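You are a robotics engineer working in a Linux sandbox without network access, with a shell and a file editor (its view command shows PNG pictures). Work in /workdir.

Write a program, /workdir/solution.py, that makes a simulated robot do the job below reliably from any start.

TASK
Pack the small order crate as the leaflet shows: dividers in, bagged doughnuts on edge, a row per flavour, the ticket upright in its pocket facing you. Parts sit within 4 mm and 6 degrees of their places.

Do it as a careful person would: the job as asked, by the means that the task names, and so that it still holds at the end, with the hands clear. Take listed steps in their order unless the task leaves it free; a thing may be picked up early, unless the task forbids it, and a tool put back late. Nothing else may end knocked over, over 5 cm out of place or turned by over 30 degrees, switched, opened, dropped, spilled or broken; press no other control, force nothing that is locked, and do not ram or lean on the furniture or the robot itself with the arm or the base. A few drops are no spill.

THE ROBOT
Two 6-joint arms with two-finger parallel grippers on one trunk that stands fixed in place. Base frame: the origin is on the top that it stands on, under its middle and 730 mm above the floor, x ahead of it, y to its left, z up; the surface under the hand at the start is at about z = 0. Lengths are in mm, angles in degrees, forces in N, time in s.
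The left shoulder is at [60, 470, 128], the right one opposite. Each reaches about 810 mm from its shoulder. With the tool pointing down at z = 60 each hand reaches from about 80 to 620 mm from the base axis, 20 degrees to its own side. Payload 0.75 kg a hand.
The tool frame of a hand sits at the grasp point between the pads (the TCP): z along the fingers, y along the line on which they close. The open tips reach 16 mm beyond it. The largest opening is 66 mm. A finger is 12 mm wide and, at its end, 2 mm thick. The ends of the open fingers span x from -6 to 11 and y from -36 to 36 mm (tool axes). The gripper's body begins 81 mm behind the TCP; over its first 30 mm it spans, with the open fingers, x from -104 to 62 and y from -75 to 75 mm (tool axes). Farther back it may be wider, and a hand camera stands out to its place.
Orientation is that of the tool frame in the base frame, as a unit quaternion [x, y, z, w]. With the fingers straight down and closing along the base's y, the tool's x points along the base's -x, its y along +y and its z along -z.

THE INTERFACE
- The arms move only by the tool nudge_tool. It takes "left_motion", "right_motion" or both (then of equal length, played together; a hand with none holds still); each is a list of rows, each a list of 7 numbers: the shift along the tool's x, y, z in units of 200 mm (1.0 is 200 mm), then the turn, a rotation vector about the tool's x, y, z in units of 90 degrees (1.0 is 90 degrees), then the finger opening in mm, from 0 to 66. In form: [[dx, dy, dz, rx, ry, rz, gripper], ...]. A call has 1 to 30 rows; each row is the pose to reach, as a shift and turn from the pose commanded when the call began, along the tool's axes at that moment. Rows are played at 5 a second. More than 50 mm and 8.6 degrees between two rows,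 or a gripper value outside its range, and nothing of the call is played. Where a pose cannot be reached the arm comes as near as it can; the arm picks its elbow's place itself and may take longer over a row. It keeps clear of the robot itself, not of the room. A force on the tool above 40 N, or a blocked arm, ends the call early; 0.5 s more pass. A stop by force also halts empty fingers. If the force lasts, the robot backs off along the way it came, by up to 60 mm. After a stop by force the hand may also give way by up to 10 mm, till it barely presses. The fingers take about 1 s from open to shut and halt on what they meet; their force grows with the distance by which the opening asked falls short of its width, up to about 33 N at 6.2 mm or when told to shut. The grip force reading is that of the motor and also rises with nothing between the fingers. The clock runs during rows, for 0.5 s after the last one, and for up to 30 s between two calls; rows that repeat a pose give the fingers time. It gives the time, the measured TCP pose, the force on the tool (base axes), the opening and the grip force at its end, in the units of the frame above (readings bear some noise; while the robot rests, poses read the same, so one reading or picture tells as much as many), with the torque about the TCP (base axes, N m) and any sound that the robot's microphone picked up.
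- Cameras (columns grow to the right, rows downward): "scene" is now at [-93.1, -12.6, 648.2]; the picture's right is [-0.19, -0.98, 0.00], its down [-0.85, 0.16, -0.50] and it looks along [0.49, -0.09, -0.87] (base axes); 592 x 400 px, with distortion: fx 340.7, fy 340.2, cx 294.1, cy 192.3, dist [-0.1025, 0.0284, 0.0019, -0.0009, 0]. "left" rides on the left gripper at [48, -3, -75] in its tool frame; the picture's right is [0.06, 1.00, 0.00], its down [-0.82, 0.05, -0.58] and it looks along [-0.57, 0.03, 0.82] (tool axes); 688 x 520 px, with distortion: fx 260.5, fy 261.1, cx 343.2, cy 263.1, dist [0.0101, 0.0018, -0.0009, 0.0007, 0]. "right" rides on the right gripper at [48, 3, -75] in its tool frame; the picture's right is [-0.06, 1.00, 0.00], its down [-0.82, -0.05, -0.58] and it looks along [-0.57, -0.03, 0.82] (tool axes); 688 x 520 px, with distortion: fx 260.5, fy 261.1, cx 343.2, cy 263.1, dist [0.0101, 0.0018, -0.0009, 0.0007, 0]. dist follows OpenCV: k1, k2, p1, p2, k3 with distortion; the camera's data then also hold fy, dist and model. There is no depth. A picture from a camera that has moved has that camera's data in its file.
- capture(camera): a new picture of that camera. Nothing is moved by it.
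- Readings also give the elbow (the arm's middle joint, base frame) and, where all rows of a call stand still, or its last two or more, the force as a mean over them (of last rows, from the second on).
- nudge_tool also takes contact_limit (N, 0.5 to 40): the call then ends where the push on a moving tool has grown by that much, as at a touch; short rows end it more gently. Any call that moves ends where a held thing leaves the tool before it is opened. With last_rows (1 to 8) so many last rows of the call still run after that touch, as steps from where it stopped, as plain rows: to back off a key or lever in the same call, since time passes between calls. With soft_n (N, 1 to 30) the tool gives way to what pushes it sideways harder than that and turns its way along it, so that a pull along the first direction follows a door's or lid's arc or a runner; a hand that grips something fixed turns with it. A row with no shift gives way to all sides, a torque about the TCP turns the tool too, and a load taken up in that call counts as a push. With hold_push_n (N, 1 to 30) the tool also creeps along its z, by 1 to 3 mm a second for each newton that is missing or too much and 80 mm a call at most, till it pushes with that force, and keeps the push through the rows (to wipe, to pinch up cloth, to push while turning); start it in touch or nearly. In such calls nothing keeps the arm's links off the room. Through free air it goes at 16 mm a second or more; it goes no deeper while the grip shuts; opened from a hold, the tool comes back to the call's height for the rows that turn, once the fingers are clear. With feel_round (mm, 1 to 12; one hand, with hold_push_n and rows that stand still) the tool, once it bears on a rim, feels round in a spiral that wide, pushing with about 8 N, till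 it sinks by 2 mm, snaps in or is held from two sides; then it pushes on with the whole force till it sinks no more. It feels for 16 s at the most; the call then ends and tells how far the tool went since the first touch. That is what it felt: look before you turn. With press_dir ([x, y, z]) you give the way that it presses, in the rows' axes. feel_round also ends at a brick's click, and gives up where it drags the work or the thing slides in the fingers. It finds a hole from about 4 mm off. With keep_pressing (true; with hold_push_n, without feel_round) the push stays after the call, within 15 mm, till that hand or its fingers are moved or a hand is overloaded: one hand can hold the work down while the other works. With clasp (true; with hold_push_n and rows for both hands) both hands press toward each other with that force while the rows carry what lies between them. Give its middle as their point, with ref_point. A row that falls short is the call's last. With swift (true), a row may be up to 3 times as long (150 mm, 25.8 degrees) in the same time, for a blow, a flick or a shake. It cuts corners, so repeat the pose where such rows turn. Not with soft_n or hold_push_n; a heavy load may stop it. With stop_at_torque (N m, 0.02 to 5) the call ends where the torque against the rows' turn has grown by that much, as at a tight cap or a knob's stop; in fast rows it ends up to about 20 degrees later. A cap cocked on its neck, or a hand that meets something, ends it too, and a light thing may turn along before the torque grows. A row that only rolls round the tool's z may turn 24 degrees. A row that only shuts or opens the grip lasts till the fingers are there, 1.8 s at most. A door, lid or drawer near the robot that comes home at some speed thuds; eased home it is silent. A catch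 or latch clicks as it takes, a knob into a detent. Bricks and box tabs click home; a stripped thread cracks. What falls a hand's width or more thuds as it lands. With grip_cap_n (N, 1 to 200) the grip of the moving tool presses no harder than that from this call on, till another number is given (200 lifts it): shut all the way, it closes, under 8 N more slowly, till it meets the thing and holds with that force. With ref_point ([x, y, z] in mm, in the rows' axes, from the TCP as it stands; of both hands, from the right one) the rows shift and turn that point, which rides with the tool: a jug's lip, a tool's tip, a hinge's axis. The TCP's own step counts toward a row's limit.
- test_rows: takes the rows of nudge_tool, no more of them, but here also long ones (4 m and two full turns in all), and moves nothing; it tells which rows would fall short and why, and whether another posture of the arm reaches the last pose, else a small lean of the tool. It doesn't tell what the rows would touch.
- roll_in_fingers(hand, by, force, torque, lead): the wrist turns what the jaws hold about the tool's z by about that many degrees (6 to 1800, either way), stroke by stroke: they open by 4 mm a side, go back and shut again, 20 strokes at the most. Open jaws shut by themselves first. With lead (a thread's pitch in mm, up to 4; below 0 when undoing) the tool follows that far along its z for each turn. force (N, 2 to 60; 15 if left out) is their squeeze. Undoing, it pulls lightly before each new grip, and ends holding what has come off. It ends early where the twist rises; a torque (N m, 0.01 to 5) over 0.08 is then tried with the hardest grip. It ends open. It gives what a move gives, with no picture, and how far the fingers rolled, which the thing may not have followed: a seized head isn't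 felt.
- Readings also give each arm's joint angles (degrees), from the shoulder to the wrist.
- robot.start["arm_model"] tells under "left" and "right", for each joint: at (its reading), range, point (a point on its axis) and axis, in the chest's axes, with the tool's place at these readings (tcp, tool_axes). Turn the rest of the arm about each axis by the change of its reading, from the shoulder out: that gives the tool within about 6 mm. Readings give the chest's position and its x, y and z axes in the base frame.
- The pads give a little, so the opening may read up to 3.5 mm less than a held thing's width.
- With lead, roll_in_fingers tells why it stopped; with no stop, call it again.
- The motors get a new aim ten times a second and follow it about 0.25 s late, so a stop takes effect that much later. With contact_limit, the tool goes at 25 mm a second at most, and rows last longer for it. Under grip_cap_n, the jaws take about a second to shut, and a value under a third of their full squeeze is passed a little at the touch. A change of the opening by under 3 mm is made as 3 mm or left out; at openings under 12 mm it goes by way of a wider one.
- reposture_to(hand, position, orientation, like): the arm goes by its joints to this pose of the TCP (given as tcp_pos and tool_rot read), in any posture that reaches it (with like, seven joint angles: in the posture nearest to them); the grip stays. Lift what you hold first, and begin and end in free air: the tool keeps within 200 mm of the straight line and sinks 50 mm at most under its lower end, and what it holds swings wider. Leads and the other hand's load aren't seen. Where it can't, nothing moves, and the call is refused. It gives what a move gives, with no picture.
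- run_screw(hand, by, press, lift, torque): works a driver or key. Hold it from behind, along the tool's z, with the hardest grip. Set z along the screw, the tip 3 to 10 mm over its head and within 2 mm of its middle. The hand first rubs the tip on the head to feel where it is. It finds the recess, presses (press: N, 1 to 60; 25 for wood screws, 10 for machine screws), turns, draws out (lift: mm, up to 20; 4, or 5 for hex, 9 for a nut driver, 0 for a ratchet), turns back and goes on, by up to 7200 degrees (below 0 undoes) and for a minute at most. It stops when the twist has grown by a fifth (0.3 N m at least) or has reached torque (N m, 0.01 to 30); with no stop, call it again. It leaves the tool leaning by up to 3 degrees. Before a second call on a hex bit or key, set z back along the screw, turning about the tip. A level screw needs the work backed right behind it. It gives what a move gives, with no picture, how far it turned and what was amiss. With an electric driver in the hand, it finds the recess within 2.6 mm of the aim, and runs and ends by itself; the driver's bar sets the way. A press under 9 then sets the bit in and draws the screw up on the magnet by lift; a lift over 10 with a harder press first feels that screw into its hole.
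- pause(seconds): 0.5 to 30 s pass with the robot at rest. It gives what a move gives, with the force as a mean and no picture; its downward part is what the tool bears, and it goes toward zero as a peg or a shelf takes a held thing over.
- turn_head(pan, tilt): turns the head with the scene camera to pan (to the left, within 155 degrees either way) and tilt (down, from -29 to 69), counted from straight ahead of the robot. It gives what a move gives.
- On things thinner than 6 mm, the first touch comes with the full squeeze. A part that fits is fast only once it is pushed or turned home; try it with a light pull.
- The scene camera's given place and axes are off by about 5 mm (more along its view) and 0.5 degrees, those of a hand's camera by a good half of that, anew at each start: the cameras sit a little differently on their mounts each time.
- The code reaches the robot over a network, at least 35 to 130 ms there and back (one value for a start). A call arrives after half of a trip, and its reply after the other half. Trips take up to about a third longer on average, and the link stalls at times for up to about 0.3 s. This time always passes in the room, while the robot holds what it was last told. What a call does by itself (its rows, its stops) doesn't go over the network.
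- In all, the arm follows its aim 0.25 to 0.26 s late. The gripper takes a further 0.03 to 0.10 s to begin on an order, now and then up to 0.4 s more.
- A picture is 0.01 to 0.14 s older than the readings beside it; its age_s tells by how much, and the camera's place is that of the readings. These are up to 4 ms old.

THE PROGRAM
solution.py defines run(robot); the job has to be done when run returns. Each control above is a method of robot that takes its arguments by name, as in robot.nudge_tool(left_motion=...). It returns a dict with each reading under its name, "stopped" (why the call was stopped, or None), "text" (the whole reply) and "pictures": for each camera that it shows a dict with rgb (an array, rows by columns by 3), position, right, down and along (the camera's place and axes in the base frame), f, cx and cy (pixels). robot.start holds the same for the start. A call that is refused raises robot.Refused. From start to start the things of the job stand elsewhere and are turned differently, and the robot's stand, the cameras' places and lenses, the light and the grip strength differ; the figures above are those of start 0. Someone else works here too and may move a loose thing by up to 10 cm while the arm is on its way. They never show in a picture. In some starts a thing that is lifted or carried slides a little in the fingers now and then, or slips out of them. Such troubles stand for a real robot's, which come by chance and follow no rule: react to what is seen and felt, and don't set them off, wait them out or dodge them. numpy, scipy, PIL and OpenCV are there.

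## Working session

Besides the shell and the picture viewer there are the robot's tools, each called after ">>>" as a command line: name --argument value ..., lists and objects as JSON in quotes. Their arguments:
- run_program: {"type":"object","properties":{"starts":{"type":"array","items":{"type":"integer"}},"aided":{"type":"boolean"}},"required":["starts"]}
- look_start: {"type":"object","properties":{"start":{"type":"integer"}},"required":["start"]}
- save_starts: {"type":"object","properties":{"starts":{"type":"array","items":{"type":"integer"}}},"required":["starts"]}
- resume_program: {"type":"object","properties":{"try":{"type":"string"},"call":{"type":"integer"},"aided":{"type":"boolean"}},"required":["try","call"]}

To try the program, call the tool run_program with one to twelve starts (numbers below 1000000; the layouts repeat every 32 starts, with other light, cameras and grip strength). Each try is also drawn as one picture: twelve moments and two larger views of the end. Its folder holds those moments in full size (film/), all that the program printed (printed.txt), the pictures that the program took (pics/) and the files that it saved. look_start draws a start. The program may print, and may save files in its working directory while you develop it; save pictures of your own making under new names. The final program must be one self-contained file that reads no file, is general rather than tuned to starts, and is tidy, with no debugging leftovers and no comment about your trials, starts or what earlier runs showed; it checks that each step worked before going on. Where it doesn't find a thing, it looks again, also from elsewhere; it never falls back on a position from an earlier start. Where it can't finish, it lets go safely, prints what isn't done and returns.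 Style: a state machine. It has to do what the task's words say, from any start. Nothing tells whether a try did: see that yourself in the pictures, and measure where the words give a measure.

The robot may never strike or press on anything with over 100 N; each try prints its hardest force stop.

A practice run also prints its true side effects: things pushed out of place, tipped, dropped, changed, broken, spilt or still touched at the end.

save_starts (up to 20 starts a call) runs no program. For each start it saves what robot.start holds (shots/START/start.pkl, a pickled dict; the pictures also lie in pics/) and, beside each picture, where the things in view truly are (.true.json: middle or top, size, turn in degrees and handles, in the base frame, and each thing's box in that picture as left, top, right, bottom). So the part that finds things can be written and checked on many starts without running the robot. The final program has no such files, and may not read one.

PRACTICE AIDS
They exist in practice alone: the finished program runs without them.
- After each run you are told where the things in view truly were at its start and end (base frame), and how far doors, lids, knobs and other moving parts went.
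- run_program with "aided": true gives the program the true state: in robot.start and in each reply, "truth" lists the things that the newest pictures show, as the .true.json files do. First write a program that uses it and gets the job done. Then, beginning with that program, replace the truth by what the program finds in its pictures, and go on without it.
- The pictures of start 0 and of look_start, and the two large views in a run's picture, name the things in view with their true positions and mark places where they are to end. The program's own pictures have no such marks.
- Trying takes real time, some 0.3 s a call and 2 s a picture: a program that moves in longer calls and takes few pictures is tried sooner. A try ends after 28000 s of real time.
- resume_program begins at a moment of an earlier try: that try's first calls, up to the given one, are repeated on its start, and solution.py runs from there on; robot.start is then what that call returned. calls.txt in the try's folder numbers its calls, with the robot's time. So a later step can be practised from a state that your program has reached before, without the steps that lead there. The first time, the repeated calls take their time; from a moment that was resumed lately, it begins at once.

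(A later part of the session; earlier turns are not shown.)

```bash
cd /workdir && cat parts/p6*.py
```

```text
# ---------------------------------------------------------------------------- the room

TALLEST, LOW = 280, 10


def cells_of(points):
    return np.clip(np.round((points[..., :2] - GRID[0, 0, :2]) / CELL).astype(int), 0, np.array(GRID.shape[:2]) - 1)


def footprint(body, pose):
    return filled(GRID.shape[:2], cells_of(apply(pose, body))[:, ::-1])


def column(x, y, radius, height):
    """A body and its pose."""
    ring = radius * np.array([(np.cos(angle), np.sin(angle), 0) for angle in np.arange(0, 360, 30) * RAD])
    return np.r_[ring, ring + Z * height], shift(x, y)


ROBOT_FEET = [column(0, 0, 58, 15), column(0, 0, 30, 700),
              *(column(x, y, *size) for x, y, _ in SHOULDERS.values() for size in ((115, 25), (80, 175)))]


def clutter_of(views, bodies):
    """How high anything but these bodies can stand on each cell, going by its outline in the views.

    Only cells that were seen bare get 0. Wide things are taken to lean back, as leaflets do, and
    walls to stand just beyond the table, except behind the robot.
    """
    heights = np.full(GRID.shape[:2], TALLEST)
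    for view in views:
        known = view["table"] > 0.5
        if view.camera == "scene":
            known |= grown(grown(view["robot"], -9), 9) > 0
            for corners in (apply(inv(view.pose) @ pose, body) for body, pose in bodies + ROBOT_FEET):
                if corners[:, 2].min() > 30:
                    known |= grown(filled(known.shape, view.pixels(corners)), 5) > 0
        view.maps["known"] = grown(known, -2).astype(np.float32)
        for height in range(0, TALLEST, LOW):
            unsure = heights > height
            clear = view.sample("known" if height else "table", view.project(GRID[unsure] + Z * height)) > 0.5
            heights[unsure] = np.where(clear, height, heights[unsure])
    rows, columns = np.nonzero(grown(grown(heights == 0, -3), 3))
    table, room = np.zeros((2, *heights.shape), bool)
    table[rows.min() + 3:rows.max() - 2, columns.min() + 3:columns.max() - 2] = True
    room[:rows.max() + 5, max(columns.min() - 4, 0):columns.max() + 5] = True
    taken = grown(grown((heights > LOW) & table, -1), 1) > 0
    rank = np.arange(len(heights))[:, None]
    depth = (rank - np.maximum.accumulate(rank * ~taken, 0)) * CELL
    limit = np.where(grown(grown(taken, -10), 14), 30 + 1.5 * depth, 130) * taken
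    bridged = cv2.morphologyEx(np.minimum(heights, np.maximum(limit, LOW)).astype(np.float32), cv2.MORPH_CLOSE, np.ones((1, 55)))
    return np.where(room, bridged * grown(grown(heights > 0, -1), 1), 1000)


class Room:
    """Tells how far balls, given as rows of x, y, z and radius, are from everything that stands about."""

    def __init__(self, clutter, bodies):
        heights = clutter.copy()
        for body, pose in bodies + ROBOT_FEET:
            heights = np.maximum(heights, footprint(body, pose) * apply(pose, body)[:, 2].max())
        self.heights = np.ceil(heights / LOW) * LOW
        self.levels = np.unique(self.heights)
        self.distances = np.stack([signed_distance(self.heights >= level) for level in self.levels], -1)
        bare = GRID[self.heights == 0][:, :2]
        self.table = bare.min(0), bare.max(0)

    def inland(self, points):
        """How far points are from the table's edge."""
        return np.minimum(points[..., :2] - self.table[0], self.table[1] - points[..., :2]).min(-1)

    def clearance(self, balls):
        aside, above = self.distances[tuple(cells_of(balls).T)], balls[:, 2:3] - self.levels
        return (off_edge(aside, above).min(1) - balls[:, 3]).min()


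def off_edge(aside, above):
    """The distance from a block, given how far a point is beside it and above it."""
    return np.where((aside > 0) & (above > 0), np.hypot(aside, above), np.maximum(aside, above))


def signed_distance(mask):
    outside, inside = (cv2.distanceTransform(part.astype(np.uint8), cv2.DIST_L2, 5) for part in (~mask, mask))
    return np.clip(np.where(mask, 0.5 - inside, outside - 0.5), -400, 400) * CELL


def finger_balls(opening):
    return np.array([(PINCH[0], side * (opening / 2 + radius), z, radius) for side in (-1, 1) for z, radius in ((13, 2), (0, 4.5), (-15, 8), (-30, 11))])


GRIPPER_BALLS = np.array([*((x, y, -98, 19) for x in (-13, 16) for y in (-56, -20, 20, 56)),
                          (-85, 0, -102, 22), (-50, 0, -115, 22), (45, 0, -92, 18),
                          *((0, side * y, z, radius) for side in (-1, 1) for y, z, radius in ((48, -68, 16), (40, -42, 11))),
                          (0, 0, -145, 36), (0, 0, -200, 38)], float)
UPPER_ARM_BALLS = np.array([(0, 0, 150, 32), (0, -38, 300, 38), (0, 38, 300, 38)], float)


def balls_at(pose, balls):
    return np.c_[apply(pose, balls[:, :3]), balls[:, 3]]


def balls_of(side, joints, load):
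    """The arm as balls; `load` holds more of them, in the tool's axes."""
    shoulder, elbow, wrist, tool = links(side, joints)
    forearm = np.c_[np.linspace(elbow[:3, 3], wrist[:3, 3], 6)[:-1], np.full(5, 32)]
    return np.r_[balls_at(shoulder, UPPER_ARM_BALLS), forearm, balls_at(tool, np.r_[GRIPPER_BALLS, load])]


def off_foot(side, balls):
    """How far balls are from the space round an arm's foot into which the robot lets no part of the gripper."""
    return (off_edge(norm(balls[:, :2] - SHOULDERS[side][:2], axis=1) - 115, balls[:, 2] - 80) - balls[:, 3]).min()


# ---------------------------------------------------------------------------- the job's parts and their places

PINCH = np.array([5.0, 0, 13])      # where the pads press, in the tool's axes
TIPS = np.array([7.6, 0, 16.5])     # between the ends of the fingers
FACE = turn(0, -90) @ shift(z=DOUGHNUT[-1, 1])
SCOOP_ROLL = 20
SAME, HALF_TURN = np.eye(4), turn(2, 180)
CARRYING_HEIGHT = 103.0             # of a carried part's foot
POCKET_FAR = -90                    # the crate's yaw when its pocket is on the far side
OPENINGS = {"scoop": 66, "drag": 20}
NO_LOAD = np.zeros((0, 4))

# A hold is a pose of the tool in a part's axes; a `square` one is exact enough for packing. `state` is the state that
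# takes it, `held` the tool's pose once it has, and `rest` the way in which the part then stands when it is put down.
Hold = namedtuple("Hold", "tool square cost state held rest")
Kind = namedtuple("Kind", "name body pieces loose_look packed_look held_shape holds turns width opening force")


class Place:
    """Where a part belongs, in the crate's axes, the height at which it enters, and how far aside it shows best."""

    def __init__(self, name, kind, pose, mouth, aside=SAME):
        self.name, self.kind, self.pose, self.mouth, self.aside = name, kind, pose, mouth, aside


def holds_at(pinch, leans, tilts=(0,), turns=(SAME, HALF_TURN), spins=(SAME,)):
    holds = []
    for side, spin, tilt, lean in product(turns, spins, tilts, leans):
        tool = side @ shift(*pinch) @ spin @ turn(0, tilt) @ turn(1, -lean) @ DOWN @ frame(-PINCH)
        holds.append(Hold(tool, tilt == 0, (lean / 35) ** 2 * (1 if lean > 0 else 2) + (tilt / 15) ** 2, "grasp", tool, SAME))
    return holds


def fallen_holds():
    """Holds on a doughnut that lies anyhow; each quarter turn that it still lacks when put down adds to the cost.

    The fingers cannot span one that lies flat or nearly so. It is scooped, best across its narrow
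    edges: one fingertip starts over its far half, the other low in front of it.
    """
    holds = []
    for angle in (0, 90, -90, 180):
        ways = holds_at((0, 0, 14), range(-45, 46, 15), (0, -12, 12))
        for tipped, side, spin in product((0, 15, 30), (SAME, HALF_TURN), (SAME, HALF_TURN)):
            tips = side @ FACE @ shift(0, 14 - tipped / 8, 7) @ turn(0, SCOOP_ROLL + tipped) @ shift(y=-33) @ DOWN @ spin
            ways.append(Hold(tips @ frame(-TIPS), False, 3 + 6 * (abs(angle) == 90), "scoop", side @ DOWN @ spin @ shift(x=-TIPS[0]), SAME))
        rest = turn(1, angle)
        holds += [Hold(rest.T @ way.tool, False, way.cost + abs(angle) / 15, way.state, rest.T @ way.held, rest) for way in ways]
    return holds


def drag_holds():
    """The fingertips over a face of a doughnut, or over an edge, from which it is likely to topple."""
    sides = [(side @ FACE, 3) for side in (SAME, HALF_TURN)] + [(turn(1, angle) @ shift(z=DOUGHNUT[-1, 2]), 18) for angle in (0, 90, -90, 180)]
    holds = []
    for (side, cost), spin, lean in product(sides, range(0, 360, 45), (0, 20, 35, 48)):
        tool = side @ shift(z=7) @ turn(2, spin) @ turn(1, -lean) @ DOWN @ frame(-TIPS)
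        holds.append(Hold(tool, False, cost + lean / 25, "drag", tool, SAME))
    return holds


def far_side(hold):
    """Which way along the tool's y a scoop goes."""
    return -np.sign(hold.tool[1, 1] * hold.tool[1, 2])


def stroke_of(part, hold):
    """The way that a scoop goes; a doughnut that is already tipped needs less of it."""
    tipped = np.arcsin(abs(hold.tool[1, 1])) / RAD - SCOOP_ROLL
    return (32 - tipped / 2) * far_side(hold) * unit((part.pose @ hold.tool)[:3, 1] * (1, 1, 0))


def scooped(hold, width):
    """The tool's pose in a scooped doughnut, which is the more askew the wider the fingers stay."""
    askew = np.interp(width, (41, 55, 58, 64), (0, 35, 35, 47)) * far_side(hold)
    return hold.held @ turn(0, askew) @ shift(z=12 * (abs(askew) < 8))


DOUGHNUT_HOLDS = holds_at((0, 0, 18), (0, 10, 20, 30, -12, -24), (0, -10, 10, -20, 20))
FALLEN_HOLDS, DRAG_HOLDS = fallen_holds(), drag_holds()
CRATE_HOLDS = [*holds_at((0, -95, 45), (0, 15, -15), turns=(SAME,), spins=(SAME, HALF_TURN)),
               *(hold._replace(cost=hold.cost + 3) for hold in holds_at((123.5, 0, 45), (0, 15, -15), spins=(turn(2, 90), turn(2, -90))))]
KINDS = {kind.name: kind for kind in (
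    Kind("crate", box(125, 100, 0, 73), CRATE_PIECES, None, None, None, CRATE_HOLDS, (SAME,), 3, 22, 200),
    Kind("divider", DIVIDER, [DIVIDER], LOOKS["divider"], LOOKS["divider"], held_card_shape(DIVIDER, "blue"),
         holds_at((-47, 0, 24), (0, 10, 20, 30)), (SAME, HALF_TURN), 4, 22, 200),
    Kind("ticket", TICKET, [TICKET], LOOKS["ticket in block"], LOOKS["ticket"], held_card_shape(TICKET, "paper"),
         holds_at((-8, 0, 19), range(0, 60, 5)), (SAME,), 2, 22, 200),
    *(Kind(name, DOUGHNUT, DOUGHNUT_PIECES, LOOKS[name], LOOKS[name], LOOKS[name].shape,
           DOUGHNUT_HOLDS, (SAME, HALF_TURN), 41, 56, 4) for name in FLAVOURS))}

# The leaflet's steps in order, each with its places in the crate's axes.
STEPS = [[Place(f"the {name} divider", KINDS["divider"], standing(x, 0, 41.3, 90), 69, shift(x=x / 2))
          for name, x in (("left", -SLOT_X), ("right", SLOT_X))],
         *([Place(f"the {name} {flavour} doughnut", KINDS[flavour], standing(x, y, 39.3, 0), 79)
            for name, y in (("near", -57), ("middle", 0), ("far", 57))] for flavour, x in zip(FLAVOURS, (-83, 0, 83))),
         [Place("the ticket", KINDS["ticket"], standing(0, 98.6, 79, 0), 73, shift(y=16))]]
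PLACES = [place for step in STEPS for place in step]


class Part:
    """A thing that is yet to be put in its place."""

    def __init__(self, kind, pose, in_crate=False):
        self.kind, self.pose, self.in_crate = kind, pose, in_crate
        self.look = kind.packed_look if in_crate else kind.loose_look

    @property
    def fallen(self):
        return self.kind.name in FLAVOURS and self.pose[2, 2] < 0.999

    @property
    def foot(self):
        """The height of a doughnut's lowest point."""
        return apply(self.pose, 1.07 * BUN)[:, 2].min()


def load_of(kind, tool):
    """A part as balls in the tool's axes, where `tool` is the tool's pose in the part's."""
    low, high = kind.body.min(0), kind.body.max(0)
    radius = (high[2] - low[2]) / 2
    spans = [np.linspace(-half, half, int(half / radius) + 1 + (half > 0)) for half in np.maximum(high[:2] - 0.9 * radius, 0)]
    centres = apply(inv(tool), list(product(*spans, [low[2] + radius])))
    return np.c_[centres, np.full(len(centres), radius)]


def misfit(sights, kind, guess):
    """The pose of a packed part in its seat, from several sights of the seat; the ticket may have jammed aslant."""
    doubt, seeds = on_table(8, 12), [guess @ turn(2, angle) for angle in (0, -6, 6)]
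    if kind.name == "ticket":
        doubt, seeds = spread(8, 4, 6, 2, 20, 4), seeds + [turn(1, angle) @ shift(z=abs(angle) / 2) for angle in range(-40, 41, 4)]
    return max((track(sights, kind.packed_look.shape, seed, SAME, inv(doubt), (7, 5, 3, 2, 2)) for seed in seeds), key=lambda f: f.score).pose


def off_seat(kind, miss, slack):
    """Whether a part that misses its place by so much must be seated anew; a card is in its slots or well beside them."""
    if kind.name in FLAVOURS:
        return norm(miss[:2]) > slack or abs(miss[5]) > 4.2
    return abs(miss[1]) + abs(miss[5]) * RAD * kind.body[-1, 0] > 6 or miss[2] > slack or abs(miss[4]) > 5


def rise_of(kind, pose):
    """How far a part must go up to be carried over the others."""
    return max(CARRYING_HEIGHT - pose[2, 3] - kind.body[:, 2].min() + 30 * (kind.name == "crate"), 45)


# ---------------------------------------------------------------------------- planning

# `goal` is where the part is put; without a `place`, that is a stop on the table.
Plan = namedtuple("Plan", "cost side part hold goal place")
NO_PLAN = Plan(np.inf, None, None, None, None, None)
RELAY_COST, HOPELESS = 3.0, 40.0
HOME = np.array([0.0, -20, 95, 0, 75, 0])


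def cheapest(plans):
    return min(plans, key=lambda plan: plan.cost, default=NO_PLAN)


class Planner:
    """Weighs the ways to move a part by how near they come to things and to the joints' ends.

    `failures` lists the arm, the tool's pose and the added cost of each hold that has failed.
    """

    def __init__(self, calibration, room, failures):
        self.calibration, self.room, self.failures = calibration, room, failures

    def strain(self, side, joints, load=NO_LOAD):
        slack = np.minimum(joints - JOINT_LOW, JOINT_HIGH - joints)
        if slack.min() < 0:
            return np.inf
        clearance = self.room.clearance(balls_of(side, joints + self.calibration.part(side, Calibration.ZEROS), load))
        return 2 * (ramp(slack, 14, 0) ** 2).sum() + (max(15 - clearance, 0) / 7) ** 2

    def strain_at(self, side, tool, load=NO_LOAD):
        return self.strain(side, self.calibration.joints(side, tool), load)

    def above(self, side, tool, rise, load=NO_LOAD):
        """The cost and the pose of the tool that much higher, tipped along the arm if that is easier."""
        high, best = shift(z=rise) @ tool, (np.inf, None)
        across = unit(np.cross(high[:3, 3] - SHOULDERS[side], Z))
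        for tip in (0, 10, -10, 20, -20, 30):
            if best[0] > (tip / 20) ** 2:
                tipped = high @ moved(np.r_[0, 0, 0, tip * across @ high[:3, :3]])
                best = min(best, ((tip / 20) ** 2 + self.strain_at(side, tipped, load), tipped), key=lambda pair: pair[0])
        return best

    def on_table(self, side, kind, pose, grip):
        """The cost of taking a part up, or putting it down, outside the crate."""
        tool = pose @ grip
        cost = 0
        for height in (0, 50):
            cost = max(cost, self.strain_at(side, shift(z=height) @ tool))
            if cost > HOPELESS:
                return np.inf
        return cost + self.above(side, tool, rise_of(kind, pose), load_of(kind, grip))[0]

    def in_crate(self, side, kind, pose, hold):
        tool = pose @ hold.tool
        cost = self.strain_at(side, shift(z=rise_of(kind, pose)) @ tool, load_of(kind, hold.tool))
        return cost if cost > HOPELESS else cost + self.strain_at(side, tool)

    def squeeze(self, tool, opening, floor):
        """The cost of what stands so far above a floor that it is in the fingers' way, or between them."""
        fingers = balls_at(tool, finger_balls(opening))
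        span = np.linspace(fingers[0], fingers[len(fingers) // 2], 20) * (1, 1, 1, 0)
        fingers[:, 2], span[:, 2] = np.maximum(fingers[:, 2], floor + 16), np.maximum(span[:, 2], floor + 45)
        return (max(3 - self.room.clearance(fingers), 0) / 2) ** 2 + 25 * (self.room.clearance(span) < 0)

    def taking(self, side, part, hold):
        """A plan with no goal yet. A scoop needs room ahead, and close to the arm's foot it does not press well."""
        tool = part.pose @ hold.tool
        cost = hold.cost + sum(added for other, failed, added in self.failures
                               if other == side and (abs(tool - failed) < (0.14, 0.14, 0.14, 15)).all())
        if part.fallen or hold.state == "drag":
            steepness = tilt_of(-tool[:3, 2])
            cost += (steepness / 40) ** 2 + self.squeeze(tool, OPENINGS.get(hold.state, 46), part.foot) if steepness < 55 else np.inf
        if hold.state == "scoop" and cost < HOPELESS:
            roll, stroke = np.arcsin(far_side(hold) * tool[2, 1]) / RAD, stroke_of(part, hold)
            ahead = part.pose[:3, 3] + 38 * unit(stroke) + 25 * Z
            cost += ((roll - SCOOP_ROLL) / 9) ** 2 + 3 * ramp(self.room.clearance(np.r_[ahead, 28][None]), 0, -25)
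            cost += 8 * ramp(gap(part.pose, frame(SHOULDERS[side])), 230, 160) + 20 * ramp(self.room.inland(ahead), 45, 0)
            cost += self.on_table(side, part.kind, frame(stroke) @ part.pose, hold.tool) / 2 if cost < HOPELESS else 0
        if gap(tool, frame(SHOULDERS[side])) < 220 and cost < HOPELESS:
            read = tool_at(side, self.calibration.joints(side, tool))
            gripper = np.r_[GRIPPER_BALLS, finger_balls(OPENINGS.get(hold.state, part.kind.opening))]
            cost += HOPELESS * ramp(off_foot(side, balls_at(read, gripper)), 1, -12) ** 2
        return Plan(cost + self.on_table(side, part.kind, part.pose, hold.tool) if cost < HOPELESS else np.inf, side, part, hold, None, None)

    def takings(self, part, holds):
        plans = (self.taking(side, part, hold) for side, hold in product(SIDES, holds))
        return [plan for plan in plans if plan.cost < HOPELESS]

    def square_takings(self, part):
        return self.takings(part, [hold for hold in part.kind.holds if hold.square])

    def packing(self, takings, place, crate):
        """The best of these takings carried on into a place."""
        goals = [crate @ place.pose @ side for side in place.kind.turns]
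        return cheapest(plan._replace(cost=plan.cost + self.in_crate(plan.side, place.kind, goal, plan.hold), goal=goal, place=place)
                        for plan in takings for goal in goals)

    def setting_down(self, plan, pose):
        return cheapest(plan._replace(cost=plan.cost + self.on_table(plan.side, plan.part.kind, goal, plan.hold.held), goal=goal)
                        for goal in (pose @ side @ plan.hold.rest for side in plan.part.kind.turns))

    def onward(self, side, stop, place, crate):
        """The best next move of an arm with a doughnut at a stop."""
        if stop.fallen:
            return cheapest(self.taking(side, stop, hold) for hold in FALLEN_HOLDS if hold.state == "grasp")
        return self.packing([way for way in self.square_takings(stop) if way.side == side], place, crate)

    def relay(self, takings, place, crate):
        """The best of these takings carried on to where an arm can take the part to its place."""
        firsts = [plan for side in SIDES for plan in sorted((plan for plan in takings if plan.side == side), key=lambda plan: plan.cost)[:2]]
        space = signed_distance(self.room.heights > 0)[::6, ::6].ravel()
        spots, plans = GRID[::6, ::6].reshape(-1, 3), []
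        for first, second in product(firsts, SIDES):
            stretch = sum(((norm((spots - SHOULDERS[side])[:, :2], axis=1) - 380) / 150) ** 4 for side in (first.side, second))
            carried = norm(spots - first.part.pose[:3, 3], axis=1) / (1000 if first.hold.state == "grasp" else 200)
            risk = ramp(space, 90, 50) + 2 * ramp(self.room.inland(spots), 140, 50) + carried
            rank = np.where(space > 50, stretch + 3 * risk, np.inf)
            for k, yaw in product(np.argsort(rank)[:4], (0, 45, 90, 135)):
                plan = self.setting_down(first, standing(*spots[k, :2], 36, yaw)) if rank[k] < np.inf else NO_PLAN
                if plan.cost + risk[k] < cheapest(plans).cost:
                    plans.append(plan._replace(cost=plan.cost + risk[k] + self.onward(second, Part(place.kind, plan.goal), place, crate).cost))
        return cheapest(plans)

    def next_move(self, parts, places, crate):
        """The easiest move of the best pairing of parts and places."""
        takings = [self.square_takings(part) for part in parts]
        plans = [[self.packing(ways, place, crate) for place in places] for ways in takings]
        costs = np.array([[min(plan.cost, HOPELESS, 2 * RELAY_COST + cheapest(ways).cost) for plan in row]
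                          for ways, row in zip(takings, plans)])
        i, j = min(zip(*linear_sum_assignment(costs)), key=lambda pair: plans[pair[0]][pair[1]].cost)
        if plans[i][j].cost > RELAY_COST and places[j].kind.name in FLAVOURS:
            relay = self.relay(self.takings(parts[i], DOUGHNUT_HOLDS), places[j], crate)
            if relay.cost + RELAY_COST < plans[i][j].cost:
                return relay
        return plans[i][j]

    def dragging(self, part, lifts):
        """The best way to slide a doughnut to where it can be taken, or else into easier reach, if that beats these takings."""
        on_top = [hold for hold in DRAG_HOLDS if part.pose[2, :3] @ apply(hold.tool, TIPS) > 22]
        first, bound = cheapest(self.takings(part, on_top)), cheapest(lifts).cost
        space = signed_distance(self.room.heights > part.foot + LOW + 2)
        rim = apply(part.pose, list(product(np.linspace(-33, 33, 5), (-16, 16), np.linspace(-33, 33, 5))))
        least = min(space[tuple(cells_of(rim).T)].min() - 2, 4)
        holds = [hold for hold in (FALLEN_HOLDS if part.fallen else DOUGHNUT_HOLDS) if (part.pose @ hold.tool)[2, 2] < -0.9]
        plans = []
        for angle in range(0, 360 * (first.cost < min(bound, HOPELESS)), 30):
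            for length in range(20, 150, 20):
                step = turn(2, angle) @ shift(x=length) @ turn(2, -angle)
                goal = step @ part.pose
                off_table = self.room.inland(goal[:3, 3]) < min(60, self.room.inland(part.pose[:3, 3]))
                if off_table or space[tuple(cells_of(apply(step, rim)).T)].min() < least:
                    break
                stretch = abs(gap(goal, frame(SHOULDERS[first.side])) - 380)
                onward = min(cheapest(self.takings(Part(part.kind, goal), holds)).cost, 18 + stretch / 25)
                cost = first.cost + length / 60 + self.on_table(first.side, part.kind, goal, first.hold.tool) + onward
                plans.append(first._replace(cost=cost, goal=goal))
        return cheapest(plan for plan in plans if plan.cost < bound)

    def righting(self, part, place, crate):
        """The best next move toward standing a fallen doughnut up."""
        lifts = self.takings(part, FALLEN_HOLDS)
        drag = self.dragging(part, lifts)
        return drag if drag.side else self.relay(lifts, place, crate)

    def freeing(self, part):
        """The best way to get a standing doughnut out of a corner."""
        return self.dragging(part, self.takings(part, DOUGHNUT_HOLDS))

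    def turning(self, crate, tickets):
        """The best way to put the crate on a bare spot with its pocket on the far side."""
        hidden = footprint(crate.kind.body, crate.pose) | footprint(crate.kind.body, shift(x=35) @ crate.pose)
        bare = self.room.heights <= LOW * grown(hidden, 3)
        spots = {}
        for yaw in (POCKET_FAR, POCKET_FAR - 7, POCKET_FAR + 7):
            outline_cells = footprint(crate.kind.body, standing(*GRID[30, 30], yaw))[:61, :61].astype(np.uint8)
            space = cv2.erode(signed_distance(~bare), outline_cells)[::2, ::2]
            rank = 7 * ramp(space, 25, 0) ** 2 + (norm(GRID[::2, ::2] - (250, -40, 0), axis=-1) / 150) ** 2 + abs(yaw - POCKET_FAR) / 10
            spots.update({(*spot, yaw): cost for spot, cost in zip(GRID[::2, ::2][rank < 7], rank[rank < 7])})
        takings, plans = self.square_takings(crate), []
        ticket_ways = [way for ticket in tickets for way in self.square_takings(ticket)]
        for spot in sorted(spots, key=spots.get)[:45:3]:
            pose = standing(*spot)
            plan = cheapest(self.setting_down(way, pose) for way in takings)
            onward = min(self.packing(ticket_ways, PLACES[-1], pose).cost, 10)
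            plans.append(plan._replace(cost=plan.cost + onward + spots[spot]))
        return cheapest(plans)

    def strains(self, side, postures, load=NO_LOAD):
        """The strains on the way through these postures."""
        stages = [np.linspace(a, b, int(abs(b - a).max() / 5) + 2)[1:] for a, b in zip(postures, postures[1:])]
        return np.array([self.strain(side, joints, load) for joints in np.concatenate(stages)])

    def cut_off(self, side, joints):
        """Whether the arm would meet something on its way to a posture."""
        strains = self.strains(side, [HOME, *self.route(side, HOME, joints)])
        return strains.max() > strains[-1] + 5

    def easiest(self, side, choices):
        """Of pairs of a cost and a pose of the tool, the posture that is cheapest and has a clear way to it."""
        best = (np.inf, HOME)
        for cost, tool in sorted(choices, key=lambda pair: pair[0]):
            joints = self.calibration.joints(side, tool)
            if cost < best[0] and cost + self.strain(side, joints) < best[0]:
                best = min(best, (cost + self.strains(side, [HOME, joints]).max(), joints), key=lambda pair: pair[0])
        return best[1]

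    def route(self, side, start, end, load=NO_LOAD):
        """The postures through which to go from one to another."""
        def detours(joints):
            lifted = self.calibration.joints(side, shift(z=60) @ self.calibration.tool(side, joints))
            tucked = [np.array([joints[0], *middle, joints[5]]) for middle in ((-10, 90, 0, 100), (12, 68, 0, 100))]
            return [[], [lifted], [tucked[0]], [tucked[1]], [lifted, tucked[0]], [np.r_[0, joints[1:]]], [HOME]]

        def cost(postures):
            return (0.02 + self.strains(side, [start, *postures], load)[:-1]).sum()

        best = (cost([end]), [end])
        for first, last in product(detours(start), detours(end)):
            if best[0] > 1 + 0.004 * abs(end - start).max():
                best = min(best, (cost(first + last[::-1] + [end]), first + last[::-1] + [end]), key=lambda pair: pair[0])
        return best[1]
```

```bash
cd /workdir && ls runs | tail -8 && ls runs/048_start8 && head -c 5000 runs/048_start8/notes.txt && sed -n 268,282p parts/p8_job.py
```

```text
047_start20
047_start22
047_start6
047_start7
048_start11
048_start2
048_start25
048_start8
calls.txt
film
film.png
log.pkl
notes.txt
pics
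printed.txt
solution.py
[10] crate scene 0.52 [-0.8 -0.4  2.3 -0.1  0.1 -0.1]
[12] fingers 0.90
[12] crate right 0.78 [-3.4  4.3  2.   1.2 -0.7  1.7]
[14] fingers 0.90
[14] crate right 0.76 [ 0.6  0.9  0.5  0.2 -0.1  0. ]
[16] fingers 0.92
[16] crate right 0.76 [ 1.  -0.8  0.2 -0.2 -0.2  0.1]
[19] fingers 0.82
[19] crate left 0.63 [ 7.5  5.9 -1.5  1.8 -0.4  1.9]
[21] fingers 0.83
[21] crate left 0.66 [ 0.7  0.1 -1.   0.4 -0.1 -0.1]
[23] fingers 0.84
[23] crate left 0.68 [ 0.2  0.5  0.3  0.1 -0.  -0.1]
[23] pocket -5.7066097
[23] map suspects [array([235.1, 309.1]), array([ 344.3, -431.1]), array([ 583. , -265.4]), array([226. , 483.6]), array([328.4, 686.7])] trays [array([329.3, 177.7]), array([ 331.8, -318.8])] 
      strawberry [  79.  -219.4] true-err [ 0.3 -1.9  0.   2.1] tilt 0 
      strawberry [467.1 361.5] true-err [-0.8  7.3  0.  -1.9] tilt 0 
      strawberry [450.6 -72.1] true-err [2.9 2.4 0.  0.1] tilt 0 
      chocolate [130.   74.8] true-err [1.2 0.4 0.  0.1] tilt 0 
      chocolate [270.5 418.1] true-err [-3.1  3.2  0.   5.7] tilt 0 
      chocolate [ 189.8 -374.3] true-err [-0.8 -0.2  0.  -3.4] tilt 0 
      pineapple [ 271.5 -274.4] true-err [ 0.6 -0.5  0.  -2.1] tilt 0 
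      pineapple [480.7 202.9] true-err [4.3 3.7 0.  0.4] tilt 0 
      pineapple [ 327.7 -359.2] true-err [-0.2  0.3  0.  -4.2] tilt 0 
      blueberry [327.  134.5] true-err [-0.5  1.   0.   1.8] tilt 0 
      blueberry [ 384.6 -359.2] true-err [-0.2  0.4  0.   0.9] tilt 0 
      divider [ 380.9 -497. ] true-err [-0.3  3.2  0.   1.1] tilt 0 
      divider [ 370.5 -458.3] true-err [-0.8  2.9  0.   1.1] tilt 0 
      ticket [260.6 319.6] true-err [-0.7 -1.4  0.   0.4] tilt 0
[23] plan divider [ 370.5 -458.3] right lean 0 True grasp rest 1 cost 0.1 the right divider true-err [-0.8  2.9  0.   1.1] tilt 0
[26] part 0.88 score 0.88 [ 1.6 -3.3  0.   0.   0.  -0.2] true-err [ 0.9 -0.4  0.   0.8] tilt 0
[29] part 0.91 score 0.91 [0.4 0.5 0.  0.  0.  0. ] true-err [1.3 0.1 0.  0.9] tilt 0
[34] grasp 2.8
[35] held 0.53 [ 0.2 -0.   0. ] slid -0.4 [ 0.2 -0.   0. ] true-err [-3.2 -0.3 -0.  -0.7] tilt 0
[39] crate right 0.67 [-0.5 -0.6  0.5 -0.1  0.1  0. ]
[39] held 0.33 [ 0.1 -0.   0. ] slid +11.4 [-0.4 -1.1  0.7] true-err [ 0.3  0.4  0.1 -0. ] tilt 0
[46] hover [ 0.2  0.9  1.5 -0.  -0.3  0.2]
[48] held 0.34 [ 0.1 -0.   0. ] slid +11.9 [-0.4 -1.3  0.7] true-err [ 0.2  0.5  0.3 -0.8] tilt 0
[48] feet [-12.3 -11.6]
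[48] entered True [ 0.2  0.1 53.8 -0.  -0.2  0.2] w 2.8
[49] seated True [ 0.3  0.3  1.2  0.1 -0.3  0.1] w 2.8
[54] crate right 0.67 [-0.2 -0.2  0.4 -0.1  0.1  0.1]
[54] check the right divider 0.74 score 0.74 [-0.4 -0.1 -0.2] true-err [-0.  -0.6 -0.4 -1. ] tilt 0
[54] plan divider [ 380.9 -497. ] right lean 0 True grasp rest 1 cost 0.2 the left divider true-err [-0.2  3.2  0.   0.1] tilt 0
[56] part 0.62 score 0.62 [ 0.5 -2.8  0.   0.   0.  -0.2] true-err [ 0.2  0.4  0.  -0.1] tilt 0
[59] part 0.80 score 0.80 [0.5 0.1 0.  0.  0.  0.1] true-err [ 0.7  0.5  0.  -0.1] tilt 0
[64] grasp 2.8
[65] held 0.51 [ 0.1 -0.   0. ] slid +0.1 [-4.3 -0.3  0.1] true-err [-3.9  0.2  0.  -0.9] tilt 0
[70] crate right 0.78 [-0.2  0.1 -0.1 -0.  -0.   0. ]
[70] held 0.64 [-0.5 -1.7  0.8] slid +12.8 [-0.5 -1.7  0.8] true-err [ 1.2 -0.8  0.9 -0.9] tilt 0
[73] hover [-0.   0.3  0.4  0.2 -0.1 -0.1]
[75] held 0.65 [ 0.1 -0.1  0. ] slid +0.3 [ 0.2 -0.5 -0.3] true-err [ 0.   0.5 -0.5 -0.2] tilt 1
[75] feet [-13.6 -13.3]
[75] entered True [ 0.2  0.5 52.3  0.3 -0.1 -0.1] w 2.8
  reply nudge_tool {'stopped in row 11 (right hand)': 'the held thing left the tool; the commanded pose is now the measured one'}
  reply nudge_tool {'stopped in row 3 (right hand)': "the force on the tool changed by as much as was asked; the commanded pose now lies on the row's line, as far along as the tool got"}
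  reply nudge_tool {'stopped in row 3 (right hand)': "the force on the tool changed by as much as was asked; the commanded pose now lies on the row's line, as far along as the tool got"}
[80] seated False [-1.3  0.4 20.4  0.3  0.   0. ] w 0.0
[82] TROUBLE insert: the divider has left the fingers
[94] crate scene 0.55 [ 0.1 -0.3  0.5 -0.  -0.1 -0. ]
[94] map suspects [array([ 358.1, -462.6]), array([235.2, 308.7]), array([ 582.8, -265.7]), array([225.9, 483.6]), array([329. , 686.8])] trays [array([329.8, 178.5]), array([ 331.2, -319.2])] 
      strawberry [  79.  -219.4] true-err [ 0.3 -1.9  0.   2.1] tilt 0 
      strawberry [467.1 361.5] true-err [-0.8  7.3  0.  -1.9] tilt 0 
      strawberry [450.6 -72.1] true-err [2.9 2.4 0.  0.1] tilt 0 
      chocolate [130.   74.8] true-err [1.2 0.4 0.  0.1] tilt 0 
      chocolate [270.5 418.1] true-err [-3.1  3.2  0.   5.7] tilt 0 
      chocolate [ 189.8 -374.3] true-err [-0.8 -0.2  0.  -3.4] tilt 0 
      pineapple [ 271.5 -274.4] true-err [ 0.6 -0.5  0.  -2.1] tilt 0 
      pineapple [480.7 202.9] true-err [4.3 3.7 0.  0.4] tilt 0 
      pineapple [ 327.7 -359.2] true-err [-0.2  0.3  0.  -4.2] tilt 0 
      blueberry [327.  134.5] true-err [493.5  58.        count = self.lacking("divider")
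        for pose in self.spot(1, 100, [self.crate.pose], find_dividers, count)[:1] if count else []:
            self.parts += [Part(KINDS["divider"], pose @ shift(y=offset)) for offset in divider_offsets(count)]
            if count == 2:
                self.holders["divider"] = DIVIDER_HOLDER, pose
        others = packed + [part.pose for part in self.parts] + [pose for name, (_, pose) in self.holders.items() if name != "ticket"]
        for pose in self.spot(1, 42, others, find_tickets)[:1] if self.lacking("ticket") else []:
            self.parts.append(Part(KINDS["ticket"], pose @ turn(2, 180 * (yaw_of(pose) > 0))))
            self.holders["ticket"] = TICKET_BLOCK, pose
        clutter = clutter_of(self.views, self.bodies())
        self.clutter = np.where(self.clutter > TALLEST, self.clutter, np.minimum(clutter, self.clutter)) if before else clutter
        note(self, "map", None, None)

    # ------------------------------------------------------------------ moving
```

```bash
cd /workdir && cat parts/p5*.py
```

```text
# ---------------------------------------------------------------------------- finding things on the table

CELL = 5.0
GRID = np.stack(np.meshgrid(np.arange(-200, 850, CELL), np.arange(-1000, 800, CELL), [0.0], indexing="ij"), -1)[:, :, 0]


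def upright(pose, height):
    return levelled(pose, shift(z=height))


def filled(size, corners):
    return cv2.fillConvexPoly(np.zeros(size, np.uint8), cv2.convexHull(np.round(corners).astype(np.int32)), 1) > 0


def gap(a, b):
    """The distance along the table between two poses."""
    return norm(a[:2, 3] - b[:2, 3])


def covers(body, pose, other):
    """Whether the middle of `other` lies over a box-shaped body."""
    return bool((abs(apply(inv(pose), other[:3, 3])) < body.max(0))[:2].all())


def distinct(fits, apart):
    """The fits from the best down, without those that lie near a better one."""
    kept = []
    for found in sorted(fits, key=lambda f: -f.score):
        if all(gap(found.pose, other.pose) > apart for other in kept):
            kept.append(found)
    return kept


def blobs(view, name, height, least, most=np.inf):
    """The middles of the patches of a material whose areas (mm², at that height) lie in a range."""
    _, _, stats, centres = cv2.connectedComponentsWithStats((view[name] > 0.5).astype(np.uint8))
    if len(centres) < 2:
        return []
    middles = view.ground(centres[1:], height)
    areas = stats[1:, cv2.CC_STAT_AREA] * (apply(inv(view.pose), middles)[:, 2] / view.focal[0]) ** 2
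    keep = (areas > least) & (areas < most) & (middles > GRID[0, 0] - Z).all(1) & (middles[:, :2] < GRID[-1, -1, :2]).all(1)
    return list(middles[keep][np.argsort(-areas[keep])])


def rectangles(view, half_x, half_y, height, count):
    """Poses at which a rectangle of this size best covers something that lies clear on the table."""
    taken = view.sample("not table", view.project(GRID[::2, ::2] + Z * height), 0.5)
    cells = np.stack(np.meshgrid(*[np.arange(-20, 21) * 2 * CELL] * 2, [0.0], indexing="ij"), -1)[:, :, 0]
    yaws, scores = np.arange(0, 180, 10), []
    for yaw in yaws:
        beyond = (abs(apply(turn(2, -yaw), cells)[..., :2]) - (half_x, half_y)).max(-1)
        inside, around = beyond < 0, (beyond > 8) & (beyond < 35)
        scores.append(cv2.filter2D(taken, -1, 2 * inside / inside.sum() - around / around.sum()))
    scores, poses = np.array(scores), []
    for _ in range(count):
        k, i, j = np.unravel_index(scores.argmax(), scores.shape)
        poses.append(standing(*GRID[2 * i, 2 * j], yaws[k]))
        scores[abs(wrap(yaws - yaws[k], 180)) < 35, max(i - 5, 0):i + 6, max(j - 5, 0):j + 6] = 0
    return poses


def find_crate(view):
    fits = [locate(view, crate_outline, seed, on_table(12, 5)) for seed in rectangles(view, 130, 102, 45, 8)]
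    best = max(fits, key=lambda f: f.score)
    return upright(best.pose, 0) if best.score > 25 else None


def shown(view, name, pose, centre, half):
    """How much of a box-shaped spot of a thing shows as that material."""
    spots = np.array(list(product(np.linspace(-1, 1, 4), repeat=3))) * half + centre
    return view.sample(name, view.project(apply(pose, spots))).mean()


def recognise(view, look, guess, doubt, rounds):
    """A fit of a thing of known height and tilt, scored from 0 to 1 by its edges and its colours together."""
    level = carry(turn(2, -yaw_of(guess)) @ frame(axes=guess[:3, :3]))
    found = locate(view, look.shape, guess, level.T @ doubt @ level, rounds=rounds)
    return found._replace(pose=levelled(found.pose, guess), score=found.share * look.likeness(view, found.pose))


def search(view, look, seeds, doubt, least, apart):
    """The fits, best first, that score over `least`."""
    fits = [found for found in distinct([recognise(view, look, seed, doubt, 0) for seed in seeds], apart) if found.score > least / 3]
    fits += [recognise(view, look, found.pose, doubt, 2) for found in fits[:5]]
    return [found for found in distinct(fits, apart) if found.score > least]


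def seeds_at(middles, height, step):
    return [standing(x, y, height, yaw) for x, y, _ in middles for yaw in range(0, 180, step)]


def tray_likeness(view, pose):
    around = sorted(shown(view, "table", pose, 115 * way, 70 * abs(way[[1, 0, 2]]) + 5 * abs(way)) for way in (X, -X, Y, -Y))
    return (1 - shown(view, "table", pose, 10 * Z, (75, 85, 0))) * ramp(around[1], 0.05, 0.3)


def resemblance(views, flavour, poses):
    """How well doughnuts at these poses, however they lie, would explain the colours in the views."""
    shares = []
    for name, skin in (("dough", BUN_SKIN), (flavour, BAND_SKIN)):
        matches, weights = 0.4, 1.0
        for view in views:
            seen = (inv(view.pose) @ poses).swapaxes(-1, -2)
            points = skin[:, 0] @ seen[..., :3, :3] + seen[..., 3:, :3]
            pixels = view.pixels(points)
            facing = ramp((unit(points) * (skin[:, 1] @ seen[..., :3, :3])).sum(-1), -0.2, -0.6) * (1 - view.sample("robot", pixels, 1))
            matches, weights = matches + (facing * view.sample(name, pixels)).sum(-1), weights + facing.sum(-1)
        shares.append(matches / weights)
    return np.sqrt(np.prod(shares, 0))


def doughnut_likeness(flavour):
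    def likeness(view, pose):
        if pose[2, 2] < 0.9:
            return resemblance([view], flavour, pose)
        shoulders = sorted(shown(view, "bun", pose, (x, 0, 18), (4, 7, 0)) for x in (-22, 22))
        return np.sqrt(shown(view, flavour, pose, 34 * Z, (7, 7, 0)) * np.dot(shoulders, (0.3, 0.7)))
    return likeness


def divider_offsets(count):
    return DIVIDER_PITCH * (np.arange(count) - (count - 1) / 2)


def divider_likeness(count):
    return lambda view, pose: min(shown(view, "blue", pose, (0, offset, 15), (80, 0, 18)) for offset in divider_offsets(count))


def ticket_likeness(view, pose):
    return np.prod([1 - shown(view, name, pose, 24 * Z, (25, 0, 4)) for name in ("coloured", "table")])


def ticket_in_block_likeness(view, pose):
    side = np.sign(apply(inv(pose), view.pose[:3, 3])[1])
    no_divider = ramp(shown(view, "blue", pose, 10 * Z, (50, 30, 20)), 0.04, 0.01)
    return np.sqrt(ticket_likeness(view, pose) * no_divider * shown(view, "wood", pose, (0, 14 * side, -17), (34, 3, 0)))


Look = namedtuple("Look", "shape likeness")
LOOKS = {"tray": Look(tray_shape, tray_likeness),
         "divider": Look(divider_shape, divider_likeness(1)),
         "divider pair": Look(divider_pair_shape, divider_likeness(2)),
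         "ticket": Look(ticket_shape, ticket_likeness),
         "ticket in block": Look(ticket_in_block_shape, ticket_in_block_likeness),
         **{flavour: Look(doughnut_shape(flavour), doughnut_likeness(flavour)) for flavour in FLAVOURS}}


def find_trays(view, crate):
    seeds = [seed for seed in rectangles(view, 86, 95, 10, 20) if 170 < gap(seed, crate) < 450]
    return search(view, LOOKS["tray"], seeds, on_table(14, 6), 0.35, 160)


def find_doughnuts(view, flavour):
    middles = blobs(view, flavour, 68, 90, 3000)[:14] + blobs(view, flavour, 50, 300, 3000)[:8]
    return search(view, LOOKS[flavour], seeds_at(middles, 37, 30), on_table(11, 15, 2), 0.25, 35)


def mark_strays(view, known):
    """Makes a map of what looks like a bun but is none of the doughnuts at these poses."""
    view.maps["stray"] = view["bun"].copy()
    for pose in known:
        if apply(inv(view.pose), pose[:3, 3])[2] > 80:
            view.maps["stray"][filled(view.rgb.shape[:2], view.project(apply(pose, 1.15 * BUN)))] = 0


def hide_behind(view, bodies, point):
    """Counts as hidden whatever these box-shaped bodies may cover of a thing about a point."""
    for body, pose in bodies:
        ends, corners = apply(inv(pose), [point, view.pose[:3, 3]]), apply(inv(view.pose) @ pose, body)
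        same_side = (ends > body.max(0)).all(0) | (ends < body.min(0)).all(0)
        if not same_side.any() and corners[:, 2].min() > 15:
            view.maps["robot"] = np.maximum(view["robot"], filled(view.rgb.shape[:2], view.pixels(corners)))


STABLE_LIES = [turn(axis, angle) for axis, angle in ((0, 0), (0, 180), (0, 90), (0, -90), (1, 90), (1, -90))]
LIES = np.array([turn(2, yaw) @ turn(axis, angle) @ turn(2, roll) for yaw in range(0, 360, 30) for axis, angle, roll in (
    (0, 0, 0), (0, 180, 0), *product((0, 1), (45, 90, 135), (0,)), (0, 90, 45), (0, 90, -45))])


def find_fallen(views, flavour, near, known):
    """The best fit of a doughnut that lies anyhow, and at any height, about a point that all the views show."""
    aside = np.arange(-90, 91, 9)
    spots = np.array(list(product(near[0] + aside, near[1] + aside, range(20, 130, 9))))
    spots = spots[norm(spots[:, None] - np.array([pose[:3, 3] for pose in [shift(z=-99), *known]]), axis=2).min(1) > 36]
    cover = 1
    for view in views:
        mark_strays(view, known)
        view.maps["cover"] = cv2.GaussianBlur(view["stray"] + 0.5 * (view["bun"] + view[flavour]), (0, 0), 12)
        cover = cover * (0.05 + view.sample("cover", view.project(spots)))
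    seeds = np.array([frame(spot) @ LIES for spot in spots[np.argsort(-cover)[:80]]]).reshape(-1, 4, 4)
    seeds = seeds[np.argsort(-resemblance(views, flavour, seeds))]
    firsts = np.sort(np.unique(seeds[:, :3, :3].round(2), axis=0, return_index=True)[1])
    sights, shape, fits = [(view, inv(view.pose)) for view in views], LOOKS[flavour].shape, []
    for seed in seeds[firsts[:40]]:
        found = track(sights, shape, seed, seed, inv(spread(10, 10, 10, 18, 18, 18)), (14, 10, 8, 5, 5, 3, 3))
        if all(norm(found.pose[:3, 3] - pose[:3, 3]) > 30 for pose in known):
            fits.append(found._replace(score=found.share * resemblance(views, flavour, found.pose)))
    return max(fits, key=lambda f: f.score, default=Fit(None, None, 0, 0))


def settled(pose):
    """The pose of a doughnut, made level if it nearly rests on one of its flat sides."""
    lie = max(STABLE_LIES, key=lambda lie: lie[2, :3] @ pose[2, :3])
    if lie[2, :3] @ pose[2, :3] < np.cos(13 * RAD):
        return pose
    lowest = -apply(lie, DOUGHNUT)[:, 2].min()
    return levelled(pose, shift(z=max(pose[2, 3], lowest)) @ lie)


def find_dividers(view, count):
    """The fits of a group of one or two dividers that stand side by side."""
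    seeds = seeds_at(blobs(view, "blue", 55, 100)[:5], 46, 15)
    return search(view, LOOKS["divider pair" if count == 2 else "divider"], seeds, on_table(22, 10), 0.15, 60)


def find_tickets(view):
    seeds = seeds_at(blobs(view, "wood", 12, 500, 9000)[:10], 39, 30)
    return search(view, LOOKS["ticket in block"], seeds, on_table(15, 15), 0.3, 50)
```

```bash
cd /workdir && cat t_slips.py | head -40; grep -l "held thing left" runs/*/notes.txt | wc -l; for f in $(grep -l "held thing left" runs/*/notes.txt); do awk -v F=$f '/\] plan /{p=$3} /held thing left/{print F, p}' $f; done | awk '{print $2}' | sort | uniq -c; for f in $(grep -l "held thing left" runs/*/notes.txt); do awk -v F=$f '/\] plan /{p=$3} /held thing left/{if (p=="divider"||p=="ticket"||p=="crate") print F, p, NR}' $f; done
```

```text
from t_n import *
import re
tot=0;rows=[]
for d in sorted(glob.glob('runs/0[2-9]*')):
    if not os.path.exists(d+'/log.pkl') or not os.path.exists(d+'/notes.txt'): continue
    txt=open(d+'/notes.txt').read()
    if 'hover' not in txt: continue
    tot+=1
    ev=[(int(m.group(1)),m.group(2)) for m in re.finditer(r'\[(\d+)\] TROUBLE (\w+): the \w+ arm was stopped \(.*held thing left',txt)]
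    if not ev: continue
    try: L=pickle.load(open(d+'/log.pkl','rb'))
    except Exception: continue
    calls=[l for l in L if l[0]=='call']
    for n,st in ev:
        c=[l for l in calls if l[1]==n][0];r=c[4];side='left' if 'left hand' in r['stopped'] else 'right';p=np.array(r[side+'_tcp_pos'])
        T=[l[4]['truth'] for l in calls if n<l[1]<=n+14 and l[4].get('truth')]
        if not T: rows.append((d[5:],n,st,'?'));continue
        C=[true_pose(t) for tt in T for t in tt if 'order crate' in t['name']]
        pl=re.findall(r'\[(\d+)\] plan (\w+)',txt);k=[x[1] for x in pl if int(x[0])<=n][-1]
        rel=apply(inv(C[0]),p) if C else p*np.nan
        D=[t for t in T[-1]+T[-2]+T[len(T)//2] if k in t['name'] and 'holder' not in t['name']]
        t=min(D,key=lambda t:norm((t['centre']-p)[:2])) if D else None
        inc=t is not None and C and covers(box(135,107,0,1),C[0],frame(t['centre']))
        rows.append((d[5:],n,st,k,'z%d'%p[2],'over' if (abs(rel[:2])<(150,120)).all() else '-', 'IN %s tilt %s'%(apply(inv(C[0]),t['centre']).round(),t['tilt']) if inc and k!='crate' else 'tilt %s'%(t and t['tilt'])))
print(tot,'runs',len(set(r[0] for r in rows)),'with slips',len(rows),'slips',Counter((r[2],r[3] if r[3] in('crate','divider','ticket','?') else 'dn') for r in rows))
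for r in rows:
    if r[2]!='grasp' or r[3] in('divider','ticket'): print(*r)
46
    166 
     63 chocolate
      4 crate
      1 divider
     36 pineapple
     61 strawberry
runs/034_start20/notes.txt crate 34
runs/034_start20/notes.txt crate 35
runs/034_start20/notes.txt crate 56
runs/034_start20/notes.txt crate 57
runs/048_start8/notes.txt divider 55
```

```bash
cd /workdir && cat parts/x_dev.py 2>/dev/null || cat x_dev.py
```

```text
# ---- development harness: logs against the truth when it is there
import pickle, time, traceback
np.set_printoptions(precision=1, suppress=True, linewidth=200)
LOG = []
class Spy:
    def __init__(s, robot): s._r, s.start, s.Refused, s.n, s.pics, s.truth, s.t = robot, robot.start, robot.Refused, 0, 0, robot.start.get("truth"), 0
    def __getattr__(s, name):
        def call(**kw):
            r = getattr(s._r, name)(**kw); s.n += 1
            s.truth = r.get("truth", s.truth); s.t = r.get("time_s", s.t)
            odd = {k: v for k, v in r.items() if v and k not in s.start and k not in ("truth", "pictures", "text") and "allow a turn" not in k and "mean force" not in k and "so far" not in k}
            if odd: say("  reply", name, odd)
            LOG.append(("call", s.n, name, {k: v for k, v in kw.items() if "motion" not in k}, {k: v for k, v in r.items() if k not in ("pictures", "text")}))
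            return r
        return call
LINES = []
def say(*a): LINES.append(" ".join(str(x) for x in a))
def true_pose(t):
    n = t["name"]
    if "order crate" in n: return standing(*t["centre"][:2], 0, t["yaw"]) @ shift(y=-3.5)
    return standing(*t["centre"], t["yaw"] + 90 * n.endswith("divider"))
def versus(job, name, pose):
    T = [t for t in job.robot.truth or [] if name + " doughnut" in t["name"] or t["name"].endswith(name)]
    if not T: return ""
    t = min(T, key=lambda t: norm(true_pose(t)[:3, 3] - pose[:3, 3])); P = true_pose(t)
    if abs(wrap(yaw_of(P) - yaw_of(pose))) > 90: P = P @ HALF_TURN
    return "true-err %s tilt %s" % (between(P, pose)[[0, 1, 2, 5]], t["tilt"])
def rel(job, name, pose, crate):
    T = [t for t in job.robot.truth or [] if "order crate" in t["name"]]
    return versus(job, name, true_pose(T[0]) @ (HALF_TURN if abs(wrap(T[0]["yaw"] - yaw_of(crate))) > 90 else SAME) @ inv(crate) @ pose) if T else ""
def lying(job, name, pose):
    T = [t for t in job.robot.truth or [] if name + " doughnut" in t["name"]]
    if not T: return ""
    t = min(T, key=lambda t: norm(t["centre"] - pose[:3, 3])); return "TRUE %s tilt %s yaw %s" % (np.array(t["centre"]), t["tilt"], t["yaw"])
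def note(job, what, view, value, guess=None, *more):
    tag = "[%d] %s" % (job.robot.n, what)
    if view is not None: LOG.append((what, job.robot.n, view.camera, view.pose, view.doubt, value and tuple(value), guess, more[0].kind.name if what == "check" else job.plan.part and job.plan.part.kind.name))
    if what == "fingers": say(tag, "%.2f" % value.share)
    elif what == "crate": say(tag, view.camera, "%.2f" % value.share, between(guess, value.pose))
    elif what == "part": say(tag, "%.2f" % value.share, "score %.2f" % value.score, between(guess, value.pose), versus(job, job.plan.part.kind.name, value.pose))
    elif what == "held": say(tag, "%.2f" % value.share, between(guess, value.pose)[[0, 2, 4]], "slid %+.1f" % (more[1].score - more[0].score), between(guess, more[1].pose)[[0, 2, 4]], rel(job, job.plan.part.kind.name, job.arm.tool @ inv(job.grip), job.crate.pose))
    elif what == "check": say(tag, more[0].name, "%.2f score %.2f" % (value.share, value.score), between(guess, value.pose)[[0, 1, 5]], rel(job, more[0].kind.name, guess, job.crate.pose))
    elif what == "plan":
        if value.side: T = value.hold.tool; say(tag, value.part.kind.name, value.part.pose[:2, 3], value.side, "lean %.0f" % np.degrees(np.arctan2(-T[2, 0], -T[2, 2])), value.hold.square, value.hold.state, "rest %d" % value.hold.rest[2, 2], "cost %.1f" % value.cost, value.place.name if value.place else value.goal[:2, 3], versus(job, value.part.kind.name, value.part.pose))
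    elif what in ("entered", "seated"): say(tag, value, change_of(inv(job.seat) @ job.arm.tool @ inv(job.grip)), "w", job.arm.width)
    elif what == "reference": pass
    elif what == "examine":
        views, flavour, near, known, f = value
        LOG.append(("examine", job.robot.n, [(v.pose, v.doubt) for v in views], flavour, near, known, tuple(f)))
        say(tag, flavour, near[:2], "score %.2f share %.2f" % (f.score, f.share), f.pose is not None and (f.pose[:3, 3], f.pose[2, :3] * 100, lying(job, flavour, f.pose)))
    elif what == "scoop": say(tag, value)
    elif what == "map": say(tag, "suspects", [s[:2] for s in job.suspects], "trays", [t[:2, 3] for t in job.trays], *("\n      %s %s %s" % (p.kind.name, p.pose[:2, 3], versus(job, p.kind.name, p.pose)) for p in job.parts))
    elif what == "carried": say(tag, versus(job, job.plan.part.kind.name, job.arm.tool @ inv(job.grip)))
    elif what == "TROUBLE":
        say(tag, value); print(tag, value[:100]); job.total = getattr(job, "total", 0) + 1
        if job.total > 24 or job.troubles > 5: raise SystemError("dev limit")
    else: say(tag, value)
def verdict(truth):
    C = [true_pose(t) for t in truth if "order crate" in t["name"]]
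    if not C: return "no crate"
    out = []
    for place in PLACES:
        T = [t for t in truth if place.kind.name + " doughnut" in t["name"] or t["name"].endswith(place.kind.name)]
        if not T: out.append("-"); continue
        t = min(T, key=lambda t: gap(true_pose(t), C[0] @ place.pose)); d = inv(C[0] @ place.pose) @ true_pose(t)
        out.append("%.1f/%.0f" % (norm(d[:3, 3]), max(abs(wrap(yaw_of(d), 360 if place.kind.name == "ticket" else 180)), t["tilt"])))
    return " ".join(out)
_run = run
def run(robot):
    t0 = time.process_time(); spy = Spy(robot)
    try: _run(spy)
    except Exception: say(traceback.format_exc()[-700:]); print(traceback.format_exc()[-(40 if "dev limit" in traceback.format_exc() else 400):])
    open("notes.txt", "w").write("\n".join(LINES) + "\n"); pickle.dump(LOG, open("log.pkl", "wb"))
    if spy.truth: print(verdict(spy.truth))
    print("cpu %.0f" % (time.process_time() - t0))
```

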